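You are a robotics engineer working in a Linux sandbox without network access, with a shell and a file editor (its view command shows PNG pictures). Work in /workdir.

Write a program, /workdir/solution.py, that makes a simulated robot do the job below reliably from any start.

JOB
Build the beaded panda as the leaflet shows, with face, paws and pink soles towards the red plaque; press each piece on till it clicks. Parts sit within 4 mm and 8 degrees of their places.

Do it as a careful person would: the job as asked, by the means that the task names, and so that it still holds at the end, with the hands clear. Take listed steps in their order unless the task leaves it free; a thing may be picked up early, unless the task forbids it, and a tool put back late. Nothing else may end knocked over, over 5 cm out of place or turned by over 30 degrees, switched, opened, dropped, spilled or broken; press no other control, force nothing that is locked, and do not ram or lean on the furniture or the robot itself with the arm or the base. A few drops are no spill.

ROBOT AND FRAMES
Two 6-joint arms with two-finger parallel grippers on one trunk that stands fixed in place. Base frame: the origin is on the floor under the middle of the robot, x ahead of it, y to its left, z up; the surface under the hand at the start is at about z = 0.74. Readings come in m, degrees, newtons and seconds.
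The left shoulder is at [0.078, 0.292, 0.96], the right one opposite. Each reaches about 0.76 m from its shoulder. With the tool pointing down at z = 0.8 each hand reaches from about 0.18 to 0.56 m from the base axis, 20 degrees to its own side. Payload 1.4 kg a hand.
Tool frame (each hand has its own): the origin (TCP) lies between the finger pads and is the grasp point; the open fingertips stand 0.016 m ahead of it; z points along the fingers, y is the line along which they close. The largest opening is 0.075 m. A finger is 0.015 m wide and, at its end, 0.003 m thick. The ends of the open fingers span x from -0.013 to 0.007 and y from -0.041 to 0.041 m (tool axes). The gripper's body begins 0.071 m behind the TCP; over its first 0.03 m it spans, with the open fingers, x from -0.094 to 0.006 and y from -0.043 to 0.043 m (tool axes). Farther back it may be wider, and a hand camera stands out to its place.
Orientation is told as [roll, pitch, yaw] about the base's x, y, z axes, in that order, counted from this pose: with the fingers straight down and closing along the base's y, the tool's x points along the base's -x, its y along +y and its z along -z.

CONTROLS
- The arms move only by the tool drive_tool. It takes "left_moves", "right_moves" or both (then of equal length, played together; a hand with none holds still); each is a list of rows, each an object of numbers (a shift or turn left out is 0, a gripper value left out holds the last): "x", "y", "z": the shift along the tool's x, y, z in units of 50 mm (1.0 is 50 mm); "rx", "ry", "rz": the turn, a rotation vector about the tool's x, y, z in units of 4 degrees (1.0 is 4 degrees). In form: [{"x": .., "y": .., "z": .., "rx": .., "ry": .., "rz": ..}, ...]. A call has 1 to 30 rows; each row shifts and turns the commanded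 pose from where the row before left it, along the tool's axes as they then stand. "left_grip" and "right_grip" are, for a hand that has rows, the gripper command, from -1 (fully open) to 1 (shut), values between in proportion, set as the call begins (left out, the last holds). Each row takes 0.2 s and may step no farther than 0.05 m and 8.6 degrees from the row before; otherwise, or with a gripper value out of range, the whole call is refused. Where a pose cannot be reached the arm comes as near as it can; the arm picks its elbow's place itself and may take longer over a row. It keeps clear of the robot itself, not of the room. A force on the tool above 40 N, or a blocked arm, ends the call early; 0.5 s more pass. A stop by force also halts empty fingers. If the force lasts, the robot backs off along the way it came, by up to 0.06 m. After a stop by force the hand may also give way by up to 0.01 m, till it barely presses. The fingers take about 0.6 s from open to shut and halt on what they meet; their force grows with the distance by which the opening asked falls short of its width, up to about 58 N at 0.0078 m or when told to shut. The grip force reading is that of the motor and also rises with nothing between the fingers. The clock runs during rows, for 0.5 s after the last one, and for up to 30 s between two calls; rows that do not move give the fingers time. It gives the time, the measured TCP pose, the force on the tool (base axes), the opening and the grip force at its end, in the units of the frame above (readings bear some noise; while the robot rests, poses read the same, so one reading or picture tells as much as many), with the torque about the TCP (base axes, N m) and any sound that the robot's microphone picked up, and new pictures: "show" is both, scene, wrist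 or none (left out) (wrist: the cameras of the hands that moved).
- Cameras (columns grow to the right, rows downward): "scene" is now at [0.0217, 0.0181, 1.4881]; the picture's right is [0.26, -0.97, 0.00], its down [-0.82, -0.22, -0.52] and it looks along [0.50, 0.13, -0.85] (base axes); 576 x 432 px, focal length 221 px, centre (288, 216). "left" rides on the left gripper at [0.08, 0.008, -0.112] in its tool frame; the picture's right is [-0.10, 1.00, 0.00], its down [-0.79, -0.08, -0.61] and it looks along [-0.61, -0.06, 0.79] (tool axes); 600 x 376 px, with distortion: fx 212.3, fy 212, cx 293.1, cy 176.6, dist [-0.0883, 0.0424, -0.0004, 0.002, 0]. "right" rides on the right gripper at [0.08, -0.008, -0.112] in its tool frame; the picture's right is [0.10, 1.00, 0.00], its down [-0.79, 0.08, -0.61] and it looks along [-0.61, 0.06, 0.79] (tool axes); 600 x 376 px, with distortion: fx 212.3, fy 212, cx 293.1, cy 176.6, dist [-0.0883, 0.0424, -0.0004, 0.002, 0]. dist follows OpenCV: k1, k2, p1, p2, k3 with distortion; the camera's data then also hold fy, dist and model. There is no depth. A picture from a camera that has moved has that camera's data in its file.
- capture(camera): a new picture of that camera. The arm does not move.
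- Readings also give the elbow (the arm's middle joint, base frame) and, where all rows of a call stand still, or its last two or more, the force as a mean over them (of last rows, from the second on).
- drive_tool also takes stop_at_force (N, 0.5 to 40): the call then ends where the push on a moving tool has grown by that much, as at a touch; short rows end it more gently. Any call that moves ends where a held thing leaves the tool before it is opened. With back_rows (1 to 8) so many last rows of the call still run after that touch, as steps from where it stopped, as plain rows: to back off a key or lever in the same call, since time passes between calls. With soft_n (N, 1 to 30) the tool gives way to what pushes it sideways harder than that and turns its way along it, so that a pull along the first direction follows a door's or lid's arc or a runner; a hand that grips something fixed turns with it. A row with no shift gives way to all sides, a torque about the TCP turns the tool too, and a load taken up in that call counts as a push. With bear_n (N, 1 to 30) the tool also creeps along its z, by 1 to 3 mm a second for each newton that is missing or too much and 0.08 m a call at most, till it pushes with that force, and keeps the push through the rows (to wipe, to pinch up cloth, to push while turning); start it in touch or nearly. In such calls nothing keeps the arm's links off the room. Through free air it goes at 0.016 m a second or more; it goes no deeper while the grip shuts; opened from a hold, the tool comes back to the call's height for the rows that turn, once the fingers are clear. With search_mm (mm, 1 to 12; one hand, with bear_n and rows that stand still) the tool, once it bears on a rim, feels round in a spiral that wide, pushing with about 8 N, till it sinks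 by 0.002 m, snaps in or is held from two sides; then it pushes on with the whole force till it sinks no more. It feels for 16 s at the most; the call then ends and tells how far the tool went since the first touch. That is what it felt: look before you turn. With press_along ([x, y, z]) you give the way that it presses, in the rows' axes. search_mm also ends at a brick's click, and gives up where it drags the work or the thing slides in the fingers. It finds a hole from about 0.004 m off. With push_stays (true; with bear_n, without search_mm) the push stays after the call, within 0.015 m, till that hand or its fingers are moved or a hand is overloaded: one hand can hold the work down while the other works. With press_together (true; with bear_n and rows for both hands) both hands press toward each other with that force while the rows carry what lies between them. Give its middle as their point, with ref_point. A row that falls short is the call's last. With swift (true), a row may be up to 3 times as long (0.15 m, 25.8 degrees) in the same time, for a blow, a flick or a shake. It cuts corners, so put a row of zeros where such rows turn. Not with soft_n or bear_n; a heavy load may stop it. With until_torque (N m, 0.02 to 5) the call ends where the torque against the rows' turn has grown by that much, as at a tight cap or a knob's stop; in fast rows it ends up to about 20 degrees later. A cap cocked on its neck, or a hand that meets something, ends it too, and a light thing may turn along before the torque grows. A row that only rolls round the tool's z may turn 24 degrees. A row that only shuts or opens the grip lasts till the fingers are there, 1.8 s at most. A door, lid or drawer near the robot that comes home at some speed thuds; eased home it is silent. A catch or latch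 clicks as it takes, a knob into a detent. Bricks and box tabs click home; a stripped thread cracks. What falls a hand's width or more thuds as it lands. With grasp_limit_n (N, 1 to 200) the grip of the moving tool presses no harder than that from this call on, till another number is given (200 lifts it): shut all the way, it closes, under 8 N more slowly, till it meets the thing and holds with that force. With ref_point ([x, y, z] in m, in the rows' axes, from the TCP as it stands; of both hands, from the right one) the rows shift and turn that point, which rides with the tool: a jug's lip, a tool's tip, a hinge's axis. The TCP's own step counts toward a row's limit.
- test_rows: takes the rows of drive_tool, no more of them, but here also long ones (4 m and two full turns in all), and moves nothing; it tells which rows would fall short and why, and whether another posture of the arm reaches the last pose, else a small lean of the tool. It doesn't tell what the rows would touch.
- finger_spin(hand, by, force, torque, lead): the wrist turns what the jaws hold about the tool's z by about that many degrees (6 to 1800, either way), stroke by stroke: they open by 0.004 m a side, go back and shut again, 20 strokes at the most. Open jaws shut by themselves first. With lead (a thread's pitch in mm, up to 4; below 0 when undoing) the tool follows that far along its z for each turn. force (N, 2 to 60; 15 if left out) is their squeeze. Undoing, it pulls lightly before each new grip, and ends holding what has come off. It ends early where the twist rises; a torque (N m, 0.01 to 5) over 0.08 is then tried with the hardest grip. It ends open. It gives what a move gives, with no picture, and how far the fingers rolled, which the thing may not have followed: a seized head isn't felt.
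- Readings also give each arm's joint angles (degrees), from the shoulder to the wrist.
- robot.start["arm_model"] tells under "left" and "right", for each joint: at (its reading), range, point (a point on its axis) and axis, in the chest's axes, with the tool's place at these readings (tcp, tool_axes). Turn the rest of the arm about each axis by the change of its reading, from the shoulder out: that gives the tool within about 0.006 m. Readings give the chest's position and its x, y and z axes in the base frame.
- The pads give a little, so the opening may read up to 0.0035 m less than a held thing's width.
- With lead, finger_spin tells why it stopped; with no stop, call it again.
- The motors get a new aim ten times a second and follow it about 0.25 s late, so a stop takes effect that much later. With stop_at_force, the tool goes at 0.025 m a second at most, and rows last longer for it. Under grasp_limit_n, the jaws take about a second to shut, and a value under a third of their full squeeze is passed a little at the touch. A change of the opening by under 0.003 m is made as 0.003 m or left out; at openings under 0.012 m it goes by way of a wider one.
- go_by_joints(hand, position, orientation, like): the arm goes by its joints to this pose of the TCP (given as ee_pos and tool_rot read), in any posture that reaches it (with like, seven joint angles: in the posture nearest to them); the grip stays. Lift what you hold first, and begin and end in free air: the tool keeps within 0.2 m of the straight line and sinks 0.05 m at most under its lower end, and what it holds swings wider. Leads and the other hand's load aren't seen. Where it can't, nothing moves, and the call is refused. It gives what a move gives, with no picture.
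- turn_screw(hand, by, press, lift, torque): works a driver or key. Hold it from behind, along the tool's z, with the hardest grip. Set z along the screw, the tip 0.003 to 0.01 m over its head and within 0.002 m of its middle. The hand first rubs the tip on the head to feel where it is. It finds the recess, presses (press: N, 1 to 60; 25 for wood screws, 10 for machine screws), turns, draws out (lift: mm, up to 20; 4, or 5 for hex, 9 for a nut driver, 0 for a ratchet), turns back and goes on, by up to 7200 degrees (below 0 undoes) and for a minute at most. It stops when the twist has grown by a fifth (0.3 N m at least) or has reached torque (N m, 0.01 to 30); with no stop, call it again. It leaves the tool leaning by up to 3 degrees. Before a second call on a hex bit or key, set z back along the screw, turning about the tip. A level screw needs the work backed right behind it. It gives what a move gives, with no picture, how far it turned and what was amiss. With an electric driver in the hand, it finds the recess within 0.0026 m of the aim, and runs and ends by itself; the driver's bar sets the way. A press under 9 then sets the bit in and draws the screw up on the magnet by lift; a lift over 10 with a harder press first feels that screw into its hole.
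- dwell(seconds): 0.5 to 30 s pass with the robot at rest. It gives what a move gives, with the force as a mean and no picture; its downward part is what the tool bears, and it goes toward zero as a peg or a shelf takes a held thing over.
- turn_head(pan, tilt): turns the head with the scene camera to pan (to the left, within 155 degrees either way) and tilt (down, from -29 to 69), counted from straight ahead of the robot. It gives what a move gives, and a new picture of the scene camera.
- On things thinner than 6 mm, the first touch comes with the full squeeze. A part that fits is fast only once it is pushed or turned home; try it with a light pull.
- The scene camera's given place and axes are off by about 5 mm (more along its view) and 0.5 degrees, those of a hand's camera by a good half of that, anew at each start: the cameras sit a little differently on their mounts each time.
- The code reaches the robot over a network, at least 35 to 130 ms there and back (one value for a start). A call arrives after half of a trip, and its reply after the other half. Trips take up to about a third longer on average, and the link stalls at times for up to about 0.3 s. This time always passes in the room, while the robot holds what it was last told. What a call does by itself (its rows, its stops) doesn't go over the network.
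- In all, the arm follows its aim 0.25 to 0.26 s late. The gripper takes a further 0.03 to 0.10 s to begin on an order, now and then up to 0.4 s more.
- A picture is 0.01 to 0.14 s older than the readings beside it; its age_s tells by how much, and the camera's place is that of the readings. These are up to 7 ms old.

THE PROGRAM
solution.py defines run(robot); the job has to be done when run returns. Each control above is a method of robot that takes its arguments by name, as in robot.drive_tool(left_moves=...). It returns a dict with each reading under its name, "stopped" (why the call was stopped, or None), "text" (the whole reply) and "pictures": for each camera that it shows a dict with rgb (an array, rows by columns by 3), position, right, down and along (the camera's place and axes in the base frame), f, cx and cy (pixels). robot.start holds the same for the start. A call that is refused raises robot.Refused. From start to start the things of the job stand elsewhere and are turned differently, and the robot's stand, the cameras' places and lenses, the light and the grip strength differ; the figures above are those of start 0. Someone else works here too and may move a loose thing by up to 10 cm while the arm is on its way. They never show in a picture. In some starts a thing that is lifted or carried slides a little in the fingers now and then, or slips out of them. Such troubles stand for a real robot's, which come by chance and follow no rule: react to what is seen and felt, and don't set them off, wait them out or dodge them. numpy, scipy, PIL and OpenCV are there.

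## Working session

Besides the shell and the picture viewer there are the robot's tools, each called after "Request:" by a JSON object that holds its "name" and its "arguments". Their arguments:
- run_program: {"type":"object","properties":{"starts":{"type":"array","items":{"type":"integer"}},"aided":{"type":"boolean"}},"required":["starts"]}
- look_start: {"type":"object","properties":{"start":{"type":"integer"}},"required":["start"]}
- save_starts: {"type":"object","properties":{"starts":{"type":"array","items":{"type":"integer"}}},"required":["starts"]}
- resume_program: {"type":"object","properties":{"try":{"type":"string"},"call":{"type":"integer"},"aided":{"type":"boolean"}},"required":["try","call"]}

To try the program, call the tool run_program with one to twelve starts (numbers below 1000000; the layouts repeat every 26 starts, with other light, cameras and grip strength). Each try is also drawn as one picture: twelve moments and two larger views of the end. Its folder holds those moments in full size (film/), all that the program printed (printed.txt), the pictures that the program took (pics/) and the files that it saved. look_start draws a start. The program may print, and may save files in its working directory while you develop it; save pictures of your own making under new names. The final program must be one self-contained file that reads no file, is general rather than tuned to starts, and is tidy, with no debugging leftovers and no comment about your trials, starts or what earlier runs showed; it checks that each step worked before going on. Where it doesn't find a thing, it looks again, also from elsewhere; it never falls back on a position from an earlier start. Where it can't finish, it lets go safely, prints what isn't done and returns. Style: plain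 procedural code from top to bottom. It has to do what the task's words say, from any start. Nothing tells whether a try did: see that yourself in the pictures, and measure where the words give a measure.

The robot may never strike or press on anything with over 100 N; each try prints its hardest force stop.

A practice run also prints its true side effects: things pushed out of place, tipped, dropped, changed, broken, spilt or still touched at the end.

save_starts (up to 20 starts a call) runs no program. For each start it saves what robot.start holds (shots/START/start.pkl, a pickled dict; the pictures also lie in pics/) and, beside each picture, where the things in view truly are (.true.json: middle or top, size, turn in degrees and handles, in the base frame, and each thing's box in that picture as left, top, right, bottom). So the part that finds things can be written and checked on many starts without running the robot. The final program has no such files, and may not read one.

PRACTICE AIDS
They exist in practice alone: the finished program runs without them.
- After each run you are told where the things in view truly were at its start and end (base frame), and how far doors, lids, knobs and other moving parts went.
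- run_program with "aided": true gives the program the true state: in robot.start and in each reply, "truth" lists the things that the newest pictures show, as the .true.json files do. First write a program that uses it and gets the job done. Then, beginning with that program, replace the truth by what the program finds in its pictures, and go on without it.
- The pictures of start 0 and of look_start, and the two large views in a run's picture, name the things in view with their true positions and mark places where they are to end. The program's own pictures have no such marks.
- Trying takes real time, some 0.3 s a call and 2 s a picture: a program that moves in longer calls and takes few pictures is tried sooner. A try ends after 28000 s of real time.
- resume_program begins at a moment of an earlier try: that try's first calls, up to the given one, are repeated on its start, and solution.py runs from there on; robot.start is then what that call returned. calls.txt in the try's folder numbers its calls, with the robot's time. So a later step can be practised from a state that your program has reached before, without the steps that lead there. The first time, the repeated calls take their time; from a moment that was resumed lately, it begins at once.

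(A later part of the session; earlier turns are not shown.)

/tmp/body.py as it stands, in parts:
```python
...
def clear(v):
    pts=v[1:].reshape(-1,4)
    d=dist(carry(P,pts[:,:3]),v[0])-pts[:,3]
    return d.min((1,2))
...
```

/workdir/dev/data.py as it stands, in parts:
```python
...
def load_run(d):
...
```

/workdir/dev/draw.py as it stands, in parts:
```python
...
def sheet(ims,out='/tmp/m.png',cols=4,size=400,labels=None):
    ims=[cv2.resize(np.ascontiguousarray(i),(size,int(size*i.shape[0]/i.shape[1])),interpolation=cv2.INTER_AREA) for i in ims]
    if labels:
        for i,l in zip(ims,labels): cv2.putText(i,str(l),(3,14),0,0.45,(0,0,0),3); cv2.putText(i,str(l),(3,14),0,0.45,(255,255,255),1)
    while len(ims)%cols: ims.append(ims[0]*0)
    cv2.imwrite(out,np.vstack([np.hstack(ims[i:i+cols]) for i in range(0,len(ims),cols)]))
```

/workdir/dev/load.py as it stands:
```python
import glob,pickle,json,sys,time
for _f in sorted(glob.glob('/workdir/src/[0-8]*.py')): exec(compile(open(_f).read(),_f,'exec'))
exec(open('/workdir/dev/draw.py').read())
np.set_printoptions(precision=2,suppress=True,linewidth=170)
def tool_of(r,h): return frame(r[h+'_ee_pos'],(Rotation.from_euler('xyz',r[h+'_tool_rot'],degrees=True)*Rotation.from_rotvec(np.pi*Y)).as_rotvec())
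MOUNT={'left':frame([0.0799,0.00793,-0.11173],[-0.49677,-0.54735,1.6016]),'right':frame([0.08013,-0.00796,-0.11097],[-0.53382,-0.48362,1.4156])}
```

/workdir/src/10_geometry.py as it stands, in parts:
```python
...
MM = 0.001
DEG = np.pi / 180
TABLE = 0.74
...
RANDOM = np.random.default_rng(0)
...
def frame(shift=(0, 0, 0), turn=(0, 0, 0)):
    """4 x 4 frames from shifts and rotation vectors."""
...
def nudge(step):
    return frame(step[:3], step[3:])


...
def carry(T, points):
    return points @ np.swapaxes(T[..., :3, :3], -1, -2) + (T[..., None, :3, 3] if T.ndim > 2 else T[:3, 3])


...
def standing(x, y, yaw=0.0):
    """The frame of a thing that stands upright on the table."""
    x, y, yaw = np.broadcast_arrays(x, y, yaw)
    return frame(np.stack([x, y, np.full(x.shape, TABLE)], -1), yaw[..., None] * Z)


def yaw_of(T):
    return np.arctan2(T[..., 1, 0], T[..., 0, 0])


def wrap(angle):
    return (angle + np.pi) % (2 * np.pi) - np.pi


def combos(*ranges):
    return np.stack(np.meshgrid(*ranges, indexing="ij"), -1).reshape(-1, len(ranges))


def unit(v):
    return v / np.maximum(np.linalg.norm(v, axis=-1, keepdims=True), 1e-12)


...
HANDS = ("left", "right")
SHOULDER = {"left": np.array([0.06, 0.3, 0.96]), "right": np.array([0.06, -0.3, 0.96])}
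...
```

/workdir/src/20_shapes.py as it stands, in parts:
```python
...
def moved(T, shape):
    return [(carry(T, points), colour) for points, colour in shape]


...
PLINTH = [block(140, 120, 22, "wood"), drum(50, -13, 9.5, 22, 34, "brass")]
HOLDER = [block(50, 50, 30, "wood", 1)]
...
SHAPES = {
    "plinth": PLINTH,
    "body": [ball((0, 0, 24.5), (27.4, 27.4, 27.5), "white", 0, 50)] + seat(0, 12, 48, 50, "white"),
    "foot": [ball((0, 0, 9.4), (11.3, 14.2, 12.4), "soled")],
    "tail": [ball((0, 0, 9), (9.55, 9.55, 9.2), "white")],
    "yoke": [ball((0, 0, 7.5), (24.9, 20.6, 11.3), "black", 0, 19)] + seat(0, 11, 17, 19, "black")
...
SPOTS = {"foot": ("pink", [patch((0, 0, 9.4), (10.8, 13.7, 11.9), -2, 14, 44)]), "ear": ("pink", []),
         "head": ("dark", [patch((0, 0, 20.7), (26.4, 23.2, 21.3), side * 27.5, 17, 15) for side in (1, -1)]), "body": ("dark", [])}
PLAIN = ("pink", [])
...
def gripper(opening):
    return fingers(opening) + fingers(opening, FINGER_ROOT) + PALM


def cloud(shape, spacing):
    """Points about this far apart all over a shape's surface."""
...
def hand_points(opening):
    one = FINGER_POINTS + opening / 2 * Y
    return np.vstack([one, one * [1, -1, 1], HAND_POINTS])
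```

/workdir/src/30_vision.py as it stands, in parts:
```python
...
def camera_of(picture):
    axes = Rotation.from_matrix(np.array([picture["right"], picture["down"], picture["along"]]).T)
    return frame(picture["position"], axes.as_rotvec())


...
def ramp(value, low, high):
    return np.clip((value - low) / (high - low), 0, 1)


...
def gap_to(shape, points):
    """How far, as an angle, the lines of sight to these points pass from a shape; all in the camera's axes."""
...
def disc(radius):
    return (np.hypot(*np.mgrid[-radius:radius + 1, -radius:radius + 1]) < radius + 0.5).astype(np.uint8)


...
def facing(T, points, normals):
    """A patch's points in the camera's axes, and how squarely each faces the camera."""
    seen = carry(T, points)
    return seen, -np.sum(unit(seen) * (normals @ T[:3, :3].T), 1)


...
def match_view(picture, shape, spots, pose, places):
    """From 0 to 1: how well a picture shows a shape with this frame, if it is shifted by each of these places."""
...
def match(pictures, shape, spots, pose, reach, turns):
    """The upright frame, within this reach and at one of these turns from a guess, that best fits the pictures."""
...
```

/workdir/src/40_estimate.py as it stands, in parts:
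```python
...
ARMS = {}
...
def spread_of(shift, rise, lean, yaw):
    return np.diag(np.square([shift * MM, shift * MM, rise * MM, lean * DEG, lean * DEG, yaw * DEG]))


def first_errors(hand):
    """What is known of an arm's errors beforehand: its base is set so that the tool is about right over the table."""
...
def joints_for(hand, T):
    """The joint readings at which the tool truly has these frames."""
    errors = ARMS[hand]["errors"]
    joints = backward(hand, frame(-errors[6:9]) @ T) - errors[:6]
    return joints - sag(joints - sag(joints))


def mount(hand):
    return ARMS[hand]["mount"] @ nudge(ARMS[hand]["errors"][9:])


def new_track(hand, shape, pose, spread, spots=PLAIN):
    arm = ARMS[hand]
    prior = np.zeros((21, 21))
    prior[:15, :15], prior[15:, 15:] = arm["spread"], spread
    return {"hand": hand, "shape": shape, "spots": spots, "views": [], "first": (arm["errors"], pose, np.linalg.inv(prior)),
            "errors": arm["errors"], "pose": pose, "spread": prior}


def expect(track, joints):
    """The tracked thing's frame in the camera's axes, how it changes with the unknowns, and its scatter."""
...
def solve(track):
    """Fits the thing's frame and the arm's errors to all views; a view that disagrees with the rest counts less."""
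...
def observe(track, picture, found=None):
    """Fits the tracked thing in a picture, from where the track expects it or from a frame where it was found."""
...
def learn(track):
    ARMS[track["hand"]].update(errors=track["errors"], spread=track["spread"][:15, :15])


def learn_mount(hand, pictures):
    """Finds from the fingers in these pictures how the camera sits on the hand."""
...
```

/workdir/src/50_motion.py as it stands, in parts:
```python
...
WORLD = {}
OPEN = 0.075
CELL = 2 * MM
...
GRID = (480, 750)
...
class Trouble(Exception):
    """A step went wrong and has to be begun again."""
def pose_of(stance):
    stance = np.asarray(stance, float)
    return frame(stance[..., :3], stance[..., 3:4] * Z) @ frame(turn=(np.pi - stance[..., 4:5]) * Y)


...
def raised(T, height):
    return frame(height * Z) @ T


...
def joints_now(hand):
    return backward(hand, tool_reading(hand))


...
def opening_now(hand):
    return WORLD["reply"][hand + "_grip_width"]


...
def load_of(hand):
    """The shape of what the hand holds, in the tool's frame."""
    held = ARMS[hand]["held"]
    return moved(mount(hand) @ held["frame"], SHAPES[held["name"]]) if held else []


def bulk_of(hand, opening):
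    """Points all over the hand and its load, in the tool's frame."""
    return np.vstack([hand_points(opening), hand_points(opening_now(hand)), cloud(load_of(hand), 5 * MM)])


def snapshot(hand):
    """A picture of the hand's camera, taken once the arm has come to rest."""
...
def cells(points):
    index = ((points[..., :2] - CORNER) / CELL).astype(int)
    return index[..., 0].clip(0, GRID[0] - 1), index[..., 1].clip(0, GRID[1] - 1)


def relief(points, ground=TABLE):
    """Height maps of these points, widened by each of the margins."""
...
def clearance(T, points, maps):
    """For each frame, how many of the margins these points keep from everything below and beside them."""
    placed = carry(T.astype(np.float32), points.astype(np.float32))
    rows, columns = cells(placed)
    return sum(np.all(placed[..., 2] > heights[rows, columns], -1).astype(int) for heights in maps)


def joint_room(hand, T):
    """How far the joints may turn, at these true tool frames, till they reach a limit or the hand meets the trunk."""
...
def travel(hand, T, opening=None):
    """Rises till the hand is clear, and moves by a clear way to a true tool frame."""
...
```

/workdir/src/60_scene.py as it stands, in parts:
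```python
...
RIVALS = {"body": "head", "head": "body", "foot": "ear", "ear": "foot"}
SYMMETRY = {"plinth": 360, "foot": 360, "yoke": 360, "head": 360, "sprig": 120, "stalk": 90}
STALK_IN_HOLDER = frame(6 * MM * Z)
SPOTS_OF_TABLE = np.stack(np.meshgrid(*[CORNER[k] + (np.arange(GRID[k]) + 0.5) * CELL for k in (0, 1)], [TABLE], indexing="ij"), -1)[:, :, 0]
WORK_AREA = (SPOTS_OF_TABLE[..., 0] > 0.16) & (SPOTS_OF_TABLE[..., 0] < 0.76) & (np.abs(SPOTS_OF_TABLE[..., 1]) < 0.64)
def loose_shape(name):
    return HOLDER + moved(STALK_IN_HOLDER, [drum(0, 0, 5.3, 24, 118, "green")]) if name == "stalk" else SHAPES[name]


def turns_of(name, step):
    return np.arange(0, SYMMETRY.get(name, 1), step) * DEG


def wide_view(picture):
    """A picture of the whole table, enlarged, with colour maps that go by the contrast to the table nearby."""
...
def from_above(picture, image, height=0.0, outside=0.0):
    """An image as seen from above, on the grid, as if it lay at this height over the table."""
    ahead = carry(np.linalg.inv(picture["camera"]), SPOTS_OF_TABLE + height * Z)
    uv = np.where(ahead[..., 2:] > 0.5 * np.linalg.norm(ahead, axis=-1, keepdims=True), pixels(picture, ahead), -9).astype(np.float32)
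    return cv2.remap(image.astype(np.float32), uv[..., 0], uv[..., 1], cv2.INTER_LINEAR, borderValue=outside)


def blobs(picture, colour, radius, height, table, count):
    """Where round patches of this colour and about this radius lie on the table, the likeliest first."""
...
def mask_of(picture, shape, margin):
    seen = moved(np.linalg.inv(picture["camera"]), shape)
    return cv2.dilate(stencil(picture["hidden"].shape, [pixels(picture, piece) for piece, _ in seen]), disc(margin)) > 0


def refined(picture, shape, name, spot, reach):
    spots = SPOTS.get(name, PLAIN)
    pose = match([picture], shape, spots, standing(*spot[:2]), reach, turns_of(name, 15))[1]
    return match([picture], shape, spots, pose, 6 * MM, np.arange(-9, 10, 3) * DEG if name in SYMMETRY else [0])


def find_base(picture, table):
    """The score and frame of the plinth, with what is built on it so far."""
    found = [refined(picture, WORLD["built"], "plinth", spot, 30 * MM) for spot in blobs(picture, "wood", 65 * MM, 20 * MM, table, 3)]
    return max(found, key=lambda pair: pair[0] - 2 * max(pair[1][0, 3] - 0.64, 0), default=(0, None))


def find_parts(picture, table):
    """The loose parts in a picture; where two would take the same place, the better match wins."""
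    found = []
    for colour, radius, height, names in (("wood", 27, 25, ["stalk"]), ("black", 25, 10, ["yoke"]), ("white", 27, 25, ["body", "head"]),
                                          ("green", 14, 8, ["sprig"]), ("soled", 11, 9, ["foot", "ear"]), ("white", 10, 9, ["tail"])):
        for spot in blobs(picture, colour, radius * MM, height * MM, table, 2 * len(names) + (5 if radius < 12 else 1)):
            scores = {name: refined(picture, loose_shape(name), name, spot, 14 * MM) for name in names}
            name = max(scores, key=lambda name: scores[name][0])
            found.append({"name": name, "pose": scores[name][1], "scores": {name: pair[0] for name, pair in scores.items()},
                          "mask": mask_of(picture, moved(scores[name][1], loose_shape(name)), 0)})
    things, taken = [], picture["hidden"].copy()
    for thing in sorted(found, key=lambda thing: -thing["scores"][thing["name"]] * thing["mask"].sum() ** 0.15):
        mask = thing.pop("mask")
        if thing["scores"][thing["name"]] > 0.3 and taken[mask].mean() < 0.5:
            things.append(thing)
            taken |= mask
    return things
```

```bash
cd /workdir; python3 - <<'E'
p='src/60_scene.py'; s=open(p).read()
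a=s.index('def find_parts(')
s=s[:a]+'''def find_parts(picture, table):
    """The loose parts in a picture; where two would take the same place, the better match wins."""
    found = []
    for colour, radius, height, names in (("wood", 27, 25, ["stalk"]), ("black", 25, 10, ["yoke"]), ("white", 27, 25, ["body", "head"]),
                                          ("green", 14, 8, ["sprig"]), ("soled", 11, 9, ["foot", "ear"]), ("white", 10, 9, ["tail"])):
        for spot in blobs(picture, colour, radius * MM, height * MM, table, 2 * len(names) + (5 if radius < 12 else 1)):
            fits = {name: refined(picture, loose_shape(name), name, spot, 14 * MM) for name in names}
            name = max(fits, key=lambda name: fits[name][0])
            mask = mask_of(picture, moved(fits[name][1], loose_shape(name)), 0)
            ring = (cv2.dilate(mask.astype(np.uint8), disc(9)) > cv2.dilate(mask.astype(np.uint8), disc(4))) & ~picture["hidden"]
            alone = ramp(picture["maps"]["table"][ring].sum() / (ring.sum() + 1), 0.1, 0.6)
            scores = {name: score * alone for name, (score, _) in fits.items()}
            found.append((scores[name] * mask.sum() ** 0.15, mask, {"name": name, "pose": fits[name][1], "scores": scores}))
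    things, taken = [], picture["hidden"].copy()
    for _, mask, thing in sorted(found, key=lambda entry: -entry[0]):
        if thing["scores"][thing["name"]] > 0.25 and taken[mask].mean() < 0.5:
            things.append(thing)
            taken |= mask
    return things


def apart(A, B):
    return np.linalg.norm(A[:2, 3] - B[:2, 3])


def shape_of(thing):
    return moved(thing["pose"], HOLDER if thing["name"] == "holder" else loose_shape(thing["name"]))


def clutter(picture, table, shapes):
    """A cautious height for whatever else stands on the table: the broader it looks, the taller it may be."""
    explained = from_above(picture, mask_of(picture, sum(shapes, []), 7)) > 0.3
    other = (table < 0.5) & ~explained & (np.cumsum(table > 0.5, 0) > 10) & (np.abs(SPOTS_OF_TABLE[..., 1]) < 0.62)
    other = cv2.morphologyEx(other.astype(np.uint8), cv2.MORPH_OPEN, disc(2))
    other = ndimage.binary_fill_holes(cv2.morphologyEx(other, cv2.MORPH_CLOSE, disc(3)))
    return TABLE + np.minimum(22 * MM + 2 * CELL * ndimage.distance_transform_edt(other), 0.28) * other


def chart(without=None):
    """Height maps of everything on the table, but for one loose thing."""
    shapes = [shape_of(thing) for thing in WORLD["things"] if thing is not without] + [moved(WORLD["base"], WORLD["built"])]
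    return relief(cloud(sum(shapes, []), 2.5 * MM), WORLD["clutter"])


def update_maps():
    """Hands travel above the height of the loose parts, since these may be moved at any time."""
    WORLD["maps"] = chart()
    WORLD["airways"] = np.maximum(WORLD["maps"], TABLE + 48 * MM)


def survey():
    """Finds the plinth and the loose parts in a picture of the table; a closer look at a thing holds while it stays put."""
    picture = WORLD["robot"].capture(camera="scene")["pictures"]["scene"]
    picture = wide_view(dict(picture, camera=camera_of(picture), hidden=np.zeros(picture["rgb"].shape[:2], bool)))
    table = from_above(picture, picture["maps"]["table"])
    score, seen = find_base(picture, table)
    if score < 0.3:
        raise Trouble("the plinth is not in sight")
    before = WORLD.get("base_seen")
    if before is None or apart(before, seen) > 7 * MM or abs(np.sin(yaw_of(before) - yaw_of(seen))) > np.sin(7 * DEG):
        WORLD.update(base=seen, base_seen=seen, base_known=False)
    base = moved(seen, WORLD["built"])
    picture["hidden"] = mask_of(picture, base, 2)
    things = find_parts(picture, table)
    for thing in things:
        thing.update(seen=thing["pose"], misses=0, known=False)
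        thing.update(next((old for old in WORLD["things"] if apart(old["seen"], thing["seen"]) < 7 * MM and (old["known"] or old["misses"])), {}))
    things += [old for old in WORLD["things"] if picture["hidden"][mask_of(picture, shape_of(old), 0)].mean() > 0.25
               and all(apart(old["seen"], thing["seen"]) > 25 * MM for thing in things)]
    shapes = [base] + [shape_of(dict(thing, pose=thing["seen"])) for thing in things]
    WORLD.update(things=things, clutter=clutter(picture, table, shapes))
    update_maps()


def likeliest(name):
    """The thing on the table that is most likely this part."""
    def merit(thing):
        if thing["known"]:
            return 2.0 * (thing["name"] == name) - 0.6 * thing["misses"]
        score = thing["scores"].get(name, 0)
        return score + 0.5 * (score - thing["scores"].get(RIVALS.get(name), score)) - 0.3 * thing["misses"]

    best = max(WORLD["things"], key=merit, default=None)
    return best if best and merit(best) > 0.1 else None
'''
open(p,'w').write(s)
E
cat > src/70_locate.py <<'E'


# ---------------------------------------------------------------- looking closely

def viewpoints(hand, centre, distance, count=2500):
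    """Tool frames, clear of everything, from which the camera has a point in view from about this far."""
    bearing = np.arctan2(*(centre - SHOULDER[hand])[1::-1])
    sight = unit(np.c_[RANDOM.uniform(-0.45, 0.45, count), RANDOM.uniform(-0.55, -0.05, count), np.ones(count)])
    ahead = carry(mount(hand), sight * distance * RANDOM.uniform(1, 1.9, (count, 1)))
    poses = pose_of(np.c_[np.zeros((count, 3)), bearing + RANDOM.uniform(-2.1, 2.1, count), RANDOM.uniform(0, 45 * DEG, count)])
    poses[:, :3, 3] = centre - np.einsum("nab,nb->na", poses[:, :3, :3], ahead)
    poses = poses[joint_room(hand, poses) > 6 * DEG][:600]
    doubt = min(0.6 * np.sqrt(ARMS[hand]["spread"][3, 3]), 30 * MM)
    return poses[clearance(raised(poses, -14 * MM - doubt), bulk_of(hand, OPEN), WORLD["airways"][-1:]) > 0][:120]


def next_viewpoint(track, distance):
    """The tool frame from which the camera would learn most about the tracked thing."""
    hand, heights = track["hand"], WORLD["maps"][0]
    marks = cloud(track["shape"], 4 * MM)
    marks = marks[RANDOM.choice(len(marks), 14)]
    placed, centre = carry(track["pose"], marks), carry(track["pose"], marks.mean(0))
    hiding = moved(np.linalg.inv(mount(hand)), gripper(opening_now(hand)) + load_of(hand))
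    poses, gains = viewpoints(hand, centre, distance), []
    for T in poses:
        joints, eye = joints_for(hand, T), (T @ mount(hand))[:3, 3]
        M, change, scatter = expect(track, joints)
        seen, lines = carry(M, marks), placed[:, None] + unit(eye - placed)[:, None] * np.arange(20, 120, 6)[:, None] * MM
        free = np.all(lines[..., 2] > heights[cells(lines)] - 3 * MM, 1) | (placed[:, 2] < heights[cells(placed)] - 1 * MM)
        free &= (gap_to(hiding, seen) > 0.03) & (np.abs(seen[:, 0]) < 1.1 * seen[:, 2]) & (seen[:, 1] > -0.75 * seen[:, 2])
        flat = [carry(M @ nudge(step), marks[free]) for step in np.vstack([np.zeros(6), np.eye(6) * 1e-6])]
        flat = np.array([(p[:, :2] / p[:, 2:]).ravel() for p in flat])
        known = (flat[1:] - flat[0]) @ (flat[1:] - flat[0]).T * (120 / 1e-6) ** 2
        gain = np.linalg.slogdet(np.eye(6) + known @ (change @ track["spread"] @ change.T + scatter))[1]
        gain -= np.linalg.slogdet(np.eye(6) + known @ scatter)[1]
        gain += 3 * np.mean([facing(M, *spot)[1].mean().clip(0, 0.7) for spot in track["spots"][1]] or [0])
        gain -= sum(np.exp(-np.sum((view["joints"] - joints) ** 2) / 0.5) for view in track["views"])
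        gains.append(gain + 8 * free.mean() - 0.4 * np.abs(joints - joints_now(hand)).max() - 2 * np.hypot(*unit(eye - centre)[:2]) ** 2)
    if not gains:
        raise Trouble("no place to look from")
    return poses[np.argmax(gains)]


def look(track, distance):
    travel(track["hand"], next_viewpoint(track, distance))
    return snapshot(track["hand"])


def follow(hand, shape, spots, pictures, pose, spread, reach):
    """A track of a thing that lies within this reach of a frame in each of these pictures."""
    track = new_track(hand, shape, pose, spread, spots)
    found = [match([picture], shape, spots, pose, reach, [0])[1] for picture in pictures]
    for guesses in (found, [None] * len(found)):
        track["views"] = [view for view in map(observe, [track] * len(found), pictures, guesses) if view["match"] > 0.45]
        solve(track)
    return track


def vote(pictures, shape, spots, pose, reach, turns):
    """How well the pictures show a shape near a frame, at each of these turns from it."""
    steps = np.linspace(-reach, reach, 41)
    return np.array([np.mean([match_view(picture, shape, spots, pose @ frame(turn=turn * Z), combos(steps, steps, [0])).max()
                              for picture in pictures]) for turn in turns])


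def doubt_of(track):
    """How unsure the tracked thing's frame is as the hand sees it: shifts and turns."""
    if not track["views"]:
        return np.full(6, np.inf)
    change = expect(track, track["views"][-1]["joints"])[1]
    return np.sqrt(np.diag(change @ track["spread"] @ change.T))


def locate_part(hand, thing):
    """Looks at a loose thing from several sides, to tell what it is, where it stands and how it is turned."""
    name, pose, pictures = thing["name"], thing["pose"], []
    track = new_track(hand, loose_shape(name), pose, spread_of(6, 1.5, 0.3, 15), SPOTS.get(name, PLAIN))
    for count in range(1, 7):
        pictures.append(look(track, 0.2 if name == "stalk" else 0.14))
        votes = {kind: vote(pictures, loose_shape(kind), SPOTS.get(kind, PLAIN), pose, 22 * MM, turns_of(kind, 10))
                 for kind in (name, RIVALS.get(name, name))}
        name = max(votes, key=lambda kind: votes[kind].max())
        shape, spots, score, turns = loose_shape(name), SPOTS.get(name, PLAIN), votes[name].max(), turns_of(name, 10)
        if score < 0.45 and count > 1:
            break
        turn = turns[np.argmax(votes[name])]
        others = [votes[kind].max() for kind in votes if kind != name]
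        others += list(votes[name][np.cos((turns - turn) * 360 / SYMMETRY.get(name, 1)) < 0.5]) if name != "stalk" else []
        found = match(pictures[-1:], shape, spots, pose, 22 * MM, [turn])[1]
        track = follow(hand, shape, spots, pictures, found, spread_of(6, 1.5, 0.3, 8), 12 * MM)
        doubt = doubt_of(track)
        sure = score > max(others, default=0) + 0.04 and doubt[2] < 0.8 * MM and (name not in SYMMETRY or doubt[5] < 1.5 * DEG)
        if len(track["views"]) >= (2 if sure else 5):
            break
    if score < 0.45 or len(track["views"]) < 2:
        thing.update(misses=thing["misses"] + 1, known=False)
        raise Trouble("the " + thing["name"] + " is not where it seemed to be")
    thing.update(name=name, pose=upright(track["pose"]), known=True)
    update_maps()
    return track


def locate_base(hand, views, reach, spread):
    """Looks at the plinth, with what is built on it, from several sides."""
    shape, pose, pictures = WORLD["built"], WORLD["base"], []
    track = new_track(hand, shape, pose, spread)
    while len(track["views"]) < views:
        if len(pictures) > 2 * len(track["views"]) + 2:
            WORLD.pop("base_seen")
            raise Trouble("the plinth is not where it seemed to be")
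        pictures.append(look(track, 0.18))
        if len(pictures) <= 3:
            turns = combos([0] if WORLD["base_known"] else [0, 90, 180, 270], [-8, -4, 0, 4, 8]).sum(1) * DEG
            turn = turns[np.argmax(vote(pictures, shape, PLAIN, pose, reach, turns))]
            track = follow(hand, shape, PLAIN, pictures, pose @ frame(turn=turn * Z), spread, reach)
        else:
            track["views"] += [view for view in [observe(track, pictures[-1])] if view["match"] > 0.45]
            solve(track)
    WORLD.update(base=upright(track["pose"]), base_known=True)
    update_maps()
    return track, pictures


def calibrate(hand):
    """Learns an arm's errors from many views of the plinth, whose place then holds for both arms."""
    learn_mount(hand, [snapshot(hand)])
    track, pictures = locate_base(hand, 7, 45 * MM, spread_of(2, 0.2, 0.05, 2.5))
    learn_mount(hand, pictures)
    track = dict(new_track(hand, track["shape"], track["first"][1], spread_of(2, 0.2, 0.05, 2.5)), views=track["views"])
    solve(track)
    learn(track)
    ARMS[hand]["calibrated"] = True
E
python3 - <<'E'
p='/workdir/src/10_geometry.py'; s=open(p).read()
s=s.replace('''def wrap(angle):''','''def upright(T):
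    return standing(T[0, 3], T[1, 3], yaw_of(T))


def wrap(angle):''')
open(p,'w').write(s)
E
cat > /tmp/t2.py <<'E'
exec(open('/workdir/dev/data.py').read())
import os
pics=[]
for d in ('018_start19','018_start22'):
    D=load_run(d); pics.append(D['scene'][0])
for s in range(0,26,3):
    st=pickle.load(open(f'/workdir/shots/{s}/start.pkl','rb')); pics.append((st['pictures']['scene'],None))
ims=[]
for P,tr in pics[:2]:
    class R:
        def capture(self,camera): return {'pictures':{'scene':P}}
    WORLD.clear(); WORLD.update(robot=R(),things=[],built=PLINTH)
    t0=time.time(); survey(); print('%.1fs'%(time.time()-t0),WORLD['base'][:2,3],yaw_of(WORLD['base'])/DEG)
    for t in WORLD['things']: print('  ',t['name'],t['pose'][:2,3]*1e3,{k:round(float(v),2) for k,v in t['scores'].items()})
    im=cv2.applyColorMap(((WORLD['maps'][0]-TABLE)/0.28*255).clip(0,255).astype(np.uint8)[::-1,::-1],cv2.COLORMAP_TURBO); ims.append(im)
sheet(ims,cols=1,size=900)
E
OMP_NUM_THREADS=1 python3 /tmp/t2.py
```

```text
2.3s [0.4  0.21] -87.00000000000001
   body [536.2  258.45] {'body': 0.89, 'head': 0.69}
   yoke [309.82  36.99] {'yoke': 0.82}
   head [503.72  33.38] {'body': 0.54, 'head': 0.7}
   sprig [218.73  61.42] {'sprig': 0.74}
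   stalk [424.06 -97.93] {'stalk': 0.58}
   ear [361. 101.] {'foot': 0.65, 'ear': 0.79}
   ear [278.44 129.28] {'foot': 0.4, 'ear': 0.72}
   ear [430.36  -4.34] {'foot': 0.4, 'ear': 0.7}
   tail [509.95 130.83] {'tail': 0.71}
   foot [465.6  350.93] {'foot': 0.6, 'ear': 0.52}
   body [ 766.04 -246.21] {'body': 0.44, 'head': 0.42}
   body [ 637.46 -136.05] {'body': 0.38, 'head': 0.38}
   stalk [687.98 390.11] {'stalk': 0.33}
   ear [737.12 619.84] {'foot': 0.26, 'ear': 0.36}
2.6s [0.34 0.14] 96.0
   body [599.21 364.74] {'body': 0.89, 'head': 0.68}
   head [554.92 160.58] {'body': 0.71, 'head': 0.86}
   yoke [423.29 -53.46] {'yoke': 0.74}
   sprig [588.8  45.7] {'sprig': 0.78}
   ear [455.   27.7] {'foot': 0.52, 'ear': 0.82}
   tail [459. 149.] {'tail': 0.81}
   stalk [507.41 -33.57] {'stalk': 0.5}
   ear [ 562.02 -226.63] {'foot': 0.54, 'ear': 0.65}
   ear [ 465.53 -107.85] {'foot': 0.36, 'ear': 0.62}
   head [ 708.3  -156.45] {'body': 0.4, 'head': 0.4}
   ear [628.97 127.32] {'foot': 0.31, 'ear': 0.49}
   head [737.88 209.59] {'body': 0.27, 'head': 0.31}
```

View /tmp/m.png

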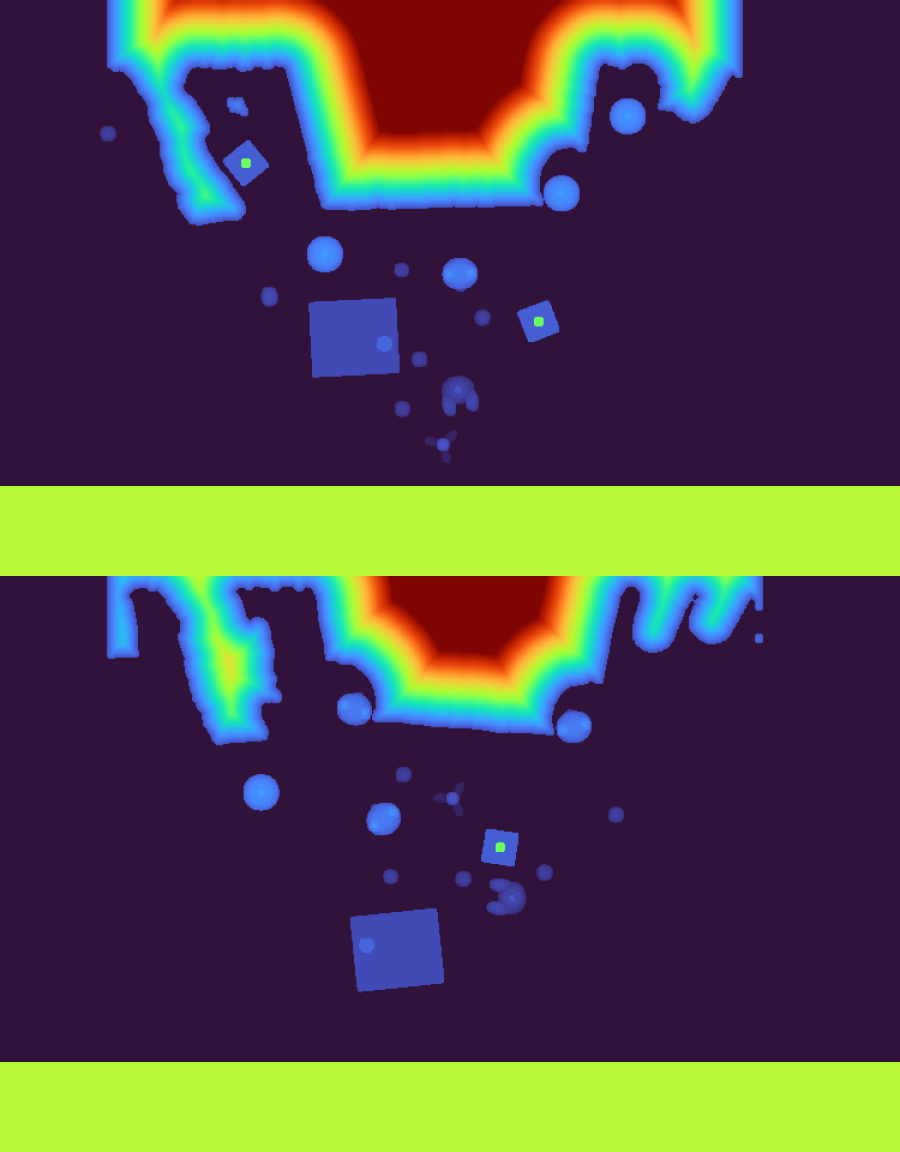

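```bash
cd /workdir; python3 - <<'E'
p='src/60_scene.py'; s=open(p).read()
s=s.replace('/ (ring.sum() + 1), 0.1, 0.6)','/ (ring.sum() + 1), 0.2, 0.8)')
a=s.index('def clutter('); b=s.index('def chart(')
s=s[:a]+'''def clutter(picture, table):
    """A cautious height for whatever else stands on the table: the broader it looks, the taller it may be."""
    shapes = [shape_of(dict(thing, pose=thing["seen"])) for thing in WORLD["things"] if thing["known"] or max(thing["scores"].values()) > 0.45]
    explained = from_above(picture, mask_of(picture, sum(shapes, moved(WORLD["base_seen"], WORLD["built"])), 7)) > 0.3
    other = (table < 0.5) & ~explained & (np.cumsum(table > 0.5, 0) > 10) & (np.abs(SPOTS_OF_TABLE[..., 1]) < 0.62)
    other = cv2.morphologyEx(cv2.morphologyEx(other.astype(np.uint8), cv2.MORPH_OPEN, disc(2)), cv2.MORPH_CLOSE, disc(3))
    return TABLE + np.minimum(22 * MM + 2 * CELL * ndimage.distance_transform_edt(other), 0.28) * other


'''+s[b:]
s=s.replace('''    base = moved(seen, WORLD["built"])
    picture["hidden"] = mask_of(picture, base, 2)''','''    picture["hidden"] = mask_of(picture, moved(seen, WORLD["built"]), 2)''')
s=s.replace('''    shapes = [base] + [shape_of(dict(thing, pose=thing["seen"])) for thing in things]
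    WORLD.update(things=things, clutter=clutter(picture, table, shapes))
''','''    WORLD["things"] = things
    WORLD["clutter"] = clutter(picture, table)
''')
open(p,'w').write(s)
E
cat > src/75_plan.py <<'E'


# ---------------------------------------------------------------- planning
# The steps of the leaflet, each with its places in the plinth's frame, in mm.

STEPS = [("body", [(-12, 2, 22)]), ("foot", [(-34, -38, 22), (10, -38, 22)]), ("tail", [(-12, 44, 22)]), ("yoke", [(-12, 2, 72)]),
         ("head", [(-12, 2, 91)]), ("ear", [(-29, 2, 133), (5, 2, 133)]), ("stalk", [(50, -13, 22)]), ("sprig", [(50, -13, 138)])]
# Where a part is gripped: at this height, with the fingertips no lower than that, and how wide it is there.
GRIPS = {"body": (24.5, 8, 55), "foot": (9.4, 2.5, 23), "tail": (9, 2.5, 19.5), "yoke": (8, 2.5, 55), "head": (20.7, 6, 54),
         "ear": (7.1, 2.0, 21.5), "stalk": (103, 85, 11), "sprig": (13, 8.5, 16)}
# What it costs to close the fingers at an angle to a part's x axis, in steps of 15 degrees up to 90.
SKEW = {"foot": [0, 3, 9, np.inf, np.inf, 9, 4], "yoke": [0] + [np.inf] * 6, "head": [0, 1, 2, 3, 3, 3, 2]}
HEADINGS = np.arange(24) * 15 * DEG
TILTS = np.array([0, 10, 20, 30, 40]) * DEG
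HOVER = 62 * MM


def tip_depth(tilt):
    """How far the fingertips reach below the tool's origin."""
    return (16 * np.cos(tilt) + 7 * np.sin(tilt)) * MM


def grasps(name):
    """The tool's frames in the part's frame, by heading and tilt."""
    height, floor, _ = np.array(GRIPS[name]) * MM
    poses = pose_of(np.c_[np.zeros((len(HEADINGS) * len(TILTS), 3)), combos(HEADINGS, TILTS)]).reshape(len(HEADINGS), len(TILTS), 4, 4)
    drop = np.maximum(floor + tip_depth(TILTS) - height, 3 * MM)
    along = (drop + 3 * MM * np.sin(TILTS)) / (np.cos(TILTS) + 0.2 * np.sin(TILTS))
    pads = np.c_[0.2 * along - 3 * MM, 0 * along, along]
    poses[..., :3, 3] = height * Z - np.einsum("htab,tb->hta", poses[..., :3, :3], pads)
    return poses


def part_frame(thing):
    return thing["pose"] @ STALK_IN_HOLDER if thing["name"] == "stalk" else thing["pose"]


def effort(hand, poses, opening, maps, need):
    """What it costs to work at these tool frames, coming from above; infinite where the arm cannot."""
    flat = poses.reshape(-1, 4, 4)
    hover = np.maximum(TABLE + HOVER + 15 * MM - flat[:, 2, 3], 35 * MM)
    room = np.minimum(joint_room(hand, flat), joint_room(hand, raised(flat, hover[:, None])) + 2 * DEG)
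    cost = np.full(len(flat), np.inf)
    kept = clearance(flat[room > 4 * DEG], hand_points(opening), maps)
    cost[room > 4 * DEG] = np.where(kept >= need, np.array([9, 5, 2, 0.7, 0])[kept], np.inf)
    return (cost + 4 * ramp(room, 18 * DEG, 4 * DEG) ** 2).reshape(poses.shape[:-2])


def pick_effort(hand, name, pose, maps):
    return effort(hand, pose @ grasps(name), min(GRIPS[name][2] * MM + 14 * MM, OPEN), maps, 2)


def place_effort(hand, name, pose, maps):
    return effort(hand, pose @ grasps(name), GRIPS[name][2] * MM + 6 * MM, maps, 1)


def grasp_cost(name):
    """Favours a slight tilt, a grip that does not twist the part, and a camera that faces the part's front."""
    skew = np.round(np.abs(wrap(2 * HEADINGS - np.pi)) / (30 * DEG)).astype(int)
    cost = np.array(SKEW.get(name, [0] * 7))[skew] + 0.7 * (name in ("foot", "head")) * (1 - np.sin(HEADINGS)) / 2
    return cost[:, None] + np.array([0.5, 0, 0, 0.7, 2])


def like_turns(name):
    """The turns, in steps of the headings, that leave a part looking the same."""
    return range(0, len(HEADINGS), 1 if name == "stalk" else max(SYMMETRY.get(name, 0) // 15, 1))


def best_transfer(name, picks, places):
    """The cost, hand, grasp and the part's turn of the cheapest way from a pick to a place, given their efforts by hand."""
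    costs = np.array([[picks[hand] + grasp_cost(name) + np.roll(places[hand], -turn, 0) + 0.3 * abs(wrap(HEADINGS[turn]))
                       for turn in like_turns(name)] for hand in HANDS])
    hand, turn, heading, tilt = np.unravel_index(np.argmin(costs), costs.shape)
    return costs.min(), HANDS[hand], grasps(name)[heading, tilt], frame(turn=HEADINGS[like_turns(name)[turn]] * Z)


def free_spots(maps, radius, count):
    """Spots in the middle of the table, spread out, that have this much room round them."""
    room = ndimage.distance_transform_edt((maps[0] < TABLE + 1 * MM) & WORLD["tabletop"]) * CELL
    merit = np.minimum(room, radius + 35 * MM) - 0.15 * np.linalg.norm((SPOTS_OF_TABLE[..., :2] - [0.4, 0]) * [1.5, 1], axis=-1)
    merit[(room < radius) | ~WORK_AREA] = -np.inf
    spots = []
    while len(spots) < count and np.isfinite(merit.max()):
        spots.append(SPOTS_OF_TABLE.reshape(-1, 3)[np.argmax(merit)])
        merit[np.linalg.norm(SPOTS_OF_TABLE - spots[-1], axis=-1) < 70 * MM] = -np.inf
    return spots


def plan_move(thing, places):
    """How to bring a loose part to one of these places: straight, or by way of a free spot where it can be gripped anew."""
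    name, maps = thing["name"], chart(thing)
    picks = {hand: pick_effort(hand, name, part_frame(thing), maps) for hand in HANDS}
    goals = [{hand: place_effort(hand, name, WORLD["base"] @ frame(np.array(place) * MM), maps) for hand in HANDS} for place in places]
    plans = []
    for place, goal in zip(places, goals):
        cost, hand, grasp, turn = best_transfer(name, picks, goal)
        plans.append({"cost": cost, "hand": hand, "grasp": grasp, "place": place, "target": frame(np.array(place) * MM) @ turn})
    if min(plan["cost"] for plan in plans) > 4 and name != "stalk":
        for spot in free_spots(maps, 55 * MM, 10):
            there = {hand: pick_effort(hand, name, standing(*spot[:2]), maps) for hand in HANDS}
            for turn in range(len(HEADINGS) // len(like_turns(name))):
                turned = {hand: np.roll(there[hand], -turn, 0) for hand in HANDS}
                cost, hand, grasp, again = best_transfer(name, picks, turned)
                cost += 4 + min(best_transfer(name, turned, goal)[0] for goal in goals)
                plans.append({"cost": cost, "hand": hand, "grasp": grasp, "place": None, "target": standing(*spot[:2], HEADINGS[turn]) @ again})
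    return min(plans, key=lambda plan: plan["cost"])
E
cat > dev/world.py <<'E'
exec(open('/workdir/dev/load.py').read())
LAY=pickle.load(open('/workdir/dev/layouts.pkl','rb'))
NAME={'panda body':'body','panda shoulder yoke':'yoke','panda head':'head','panda ear':'ear','panda foot':'foot','panda tail':'tail','bamboo stalk':'stalk','bamboo sprig':'sprig','panda plinth':'plinth'}
OFF={'yoke':(0,8.5),'head':(0,2.3),'sprig':(-6.5,0)}
def true_pose(t): return standing(*t['centre'][:2],t['yaw']*DEG)@frame(np.r_[OFF.get(NAME[t['name']],(0,0)),0]*MM)
def set_layout(L):
    for h in HANDS: ARMS[h]=dict(first_errors(h),mount=MOUNT[h],held=None)
    things=[dict(name=NAME[t['name']],pose=true_pose(t),known=True,misses=0) for t in LAY[L] if t['name'] in NAME]
    base=[t for t in things if t['name']=='plinth']
    WORLD.clear(); WORLD.update(things=[t for t in things if t['name']!='plinth'],base=base[0]['pose'],built=list(PLINTH),clutter=np.full(GRID,TABLE),tabletop=(SPOTS_OF_TABLE[...,0]>0.2)&(SPOTS_OF_TABLE[...,0]<0.62))
    for t in LAY[L]:
        if 'leaflet' in t['name']:
            p=carry(np.linalg.inv(standing(*t['centre'][:2],t['yaw']*DEG)),SPOTS_OF_TABLE)
            o=(np.abs(p[...,0])<0.215)&(p[...,1]>-0.1)
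            WORLD['clutter']=TABLE+np.minimum(22*MM+2*CELL*ndimage.distance_transform_edt(o),0.28)*o
E
cat > /tmp/t3.py <<'E'
exec(open('/workdir/dev/world.py').read())
for L in range(int(sys.argv[1]),26,2):
    set_layout(L); out=[]; t0=time.time()
    for name,places in STEPS:
        places=list(places)
        while places:
            th=[t for t in WORLD['things'] if t['name']==name]
            if not th: out.append(name+':none'); pl=places[0]
            else:
                th=th[0]; p=plan_move(th,places); s=''
                if p['place'] is None and np.isfinite(p['cost']):
                    s=p['hand'][0]+'%.0f>'%p['cost']; th['pose']=p['target']; p=plan_move(th,places)
                m=chart(th)
                if not np.isfinite(p['cost']):
                    s+='PICK' if not any(np.isfinite(pick_effort(h,name,part_frame(th),m)+grasp_cost(name)).any() for h in HANDS) else 'PLACE' if not any(np.isfinite(place_effort(h,name,WORLD['base']@frame(np.array(pl)*MM),m)+grasp_cost(name)).any() for h in HANDS for pl in places) else 'X'
                out.append('%s:%s%s%.0f'%(name[:2],s,p['hand'][0],p['cost'])); pl=p['place'] or places[0]
                WORLD['things']=[t for t in WORLD['things'] if t is not th]
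            places.remove(pl); WORLD['built']+=moved(frame(np.array(pl)*MM),SHAPES[name])
    print('%2d'%L,'(%3d,%3d,%4d)'%(*WORLD['base'][:2,3]*1e3,yaw_of(WORLD['base'])/DEG),' '.join(out),'%.0fs'%(time.time()-t0),flush=True)
E
(OMP_NUM_THREADS=1 python3 /tmp/t3.py 0 > /tmp/o0 2>&1 & OMP_NUM_THREADS=1 python3 /tmp/t3.py 1 > /tmp/o1 2>&1; wait); cat /tmp/o0 /tmp/o1 | sort -n
```

```text
 0 (444,236,  13) bo:l0 fo:l10>l6 fo:r11>l6 ta:l3 yo:r5>l0 he:l1 ea:l2 ea:r5>l1 st:l0 sp:l0 3s
 1 (501, 23,-102) bo:l0 fo:l12>l7 fo:l7 ta:PLACElinf yo:r1 he:l4 ea:l1 ea:r1 st:r0 sp:l1 3s
 2 (558,170,-133) bo:l0 fo:l12>l7 fo:l12>l7 ta:PLACElinf yo:r5>l0 he:l0 ea:l1 ear:none st:l1 sp:l1 3s
 3 (406,110, -76) bo:l0 fo:r7 fo:l9 ta:l3 yo:l0 he:l3 ea:l1 ea:l4 st:r0 sp:l0 2s
 4 (468, 47,  15) bo:l0 fo:l10>l6 fo:PICKlinf ta:l4 yo:r1 he:l1 ea:l1 ea:l4 st:r2 sp:l1 2s
 5 (477, 48, -89) bo:l0 fo:l13>l7 fo:r16>r7 ta:r7>l6 yo:PICKlinf he:l0 ea:r2 ea:l1 st:r0 sp:r2 4s
 6 (561,109, -94) bo:l0 fo:l12>r7 fo:r11>l7 ta:PLACElinf yo:l4 he:l0 ea:l2 ea:l3 st:l1 sp:l1 3s
 7 (509, 72,  86) bo:l0 fo:l12 fo:r16>l12 ta:r4 yo:l0 he:l2 ea:r1 ea:l1 st:l2 sp:l2 2s
 8 (489,223,-102) bo:l0 fo:l12>l7 fo:l7 ta:l2 yo:l0 he:l2 ea:l2 ea:l1 st:l0 sp:l1 2s
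 9 (533,168, -89) bo:l0 fo:l9 fo:r7 ta:PLACElinf yo:r4>l0 he:l1 ea:l1 ea:l1 st:r2 sp:l1 2s
10 (549,205,  94) bo:l0 fo:l12 fo:l21>l12 ta:l5 yo:l0 he:l1 ea:l1 ea:l3 st:l2 sp:l0 2s
11 (448, 60, 100) bo:l0 fo:l6 fo:r12>l6 ta:r4 yo:r3 he:l3 ea:r1 ea:l2 st:r1 sp:r1 2s
12 (535,130, -89) bo:l0 fo:l7 fo:r7 ta:PLACElinf yo:r5>l0 he:l2 ea:l1 ea:r7>l1 st:l0 sp:r2 2s
13 (590, 99,-175) bo:l1 fo:r11>l7 fo:PLACElinf ta:PLACElinf yo:PLACElinf he:l3 ea:r6>l2 ea:l3 st:r3 sp:l0 2s
14 (452, 19,-135) bo:l0 fo:r7 fo:l9 ta:PLACElinf yo:r4>l0 he:l0 ea:l1 ea:r2 st:r0 sp:r0 2s
15 (530,176, -58) bo:l1 fo:r8 fo:l7 ta:l10>l5 yo:r4>l0 he:l3 ea:l1 ea:l1 st:l3 sp:l1 2s
16 (445, 10, -13) bo:r2 fo:l8 fo:l11>r7 ta:l3 yo:l4>l0 he:r2 ea:r1 ea:r2 st:r0 sp:r0 3s
17 (509,160,   3) bo:l0 fo:l6 fo:r10>l6 ta:l3 yo:l0 he:l3 ea:l2 ea:l2 st:l0 sp:l2 2s
18 (475,261,  25) bo:l0 fo:l6 fo:l6 ta:l5 yo:r5>l0 he:l2 ea:l1 ea:l1 st:l0 sp:PICKlinf 3s
19 (404,217, -87) bo:l0 fo:l8 fo:r14>l9 ta:l3 yo:l0 he:l0 ea:l1 ea:l1 st:l0 sp:l4 2s
20 (379,159, 170) bo:l0 fo:l6 fo:l10>l6 ta:l3 yo:PICKlinf he:l1 ea:l1 ea:l2 st:r1 sp:l0 3s
21 (500, 91, -15) bo:l0 fo:l6 fo:l11>r7 ta:l4 yo:r4>l0 he:l1 ea:l1 ear:none st:r2 sp:l1 2s
22 (347,135,  96) bo:l0 fo:l11>l6 fo:r10>l6 ta:l12>r8 yo:r0 he:l1 ea:r1 ea:l2 st:l1 sp:l1 3s
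23 (479,185,-165) bo:l0 fo:l7 fo:l7 ta:l7>l2 yo:l0 he:l0 ea:l1 ea:l1 st:l1 sp:r2 2s
24 (559, 94, -33) bo:l0 fo:r7 fo:l11>r7 ta:PLACElinf yo:r6>r2 he:l2 ea:l1 ea:l1 st:l2 sp:r6>l2 3s
25 (539, 75, -82) bo:l0 fo:l6 fo:l12>l7 ta:PLACElinf yo:r2 he:l1 ea:l1 ea:l2 st:r1 sp:l1 2s
```

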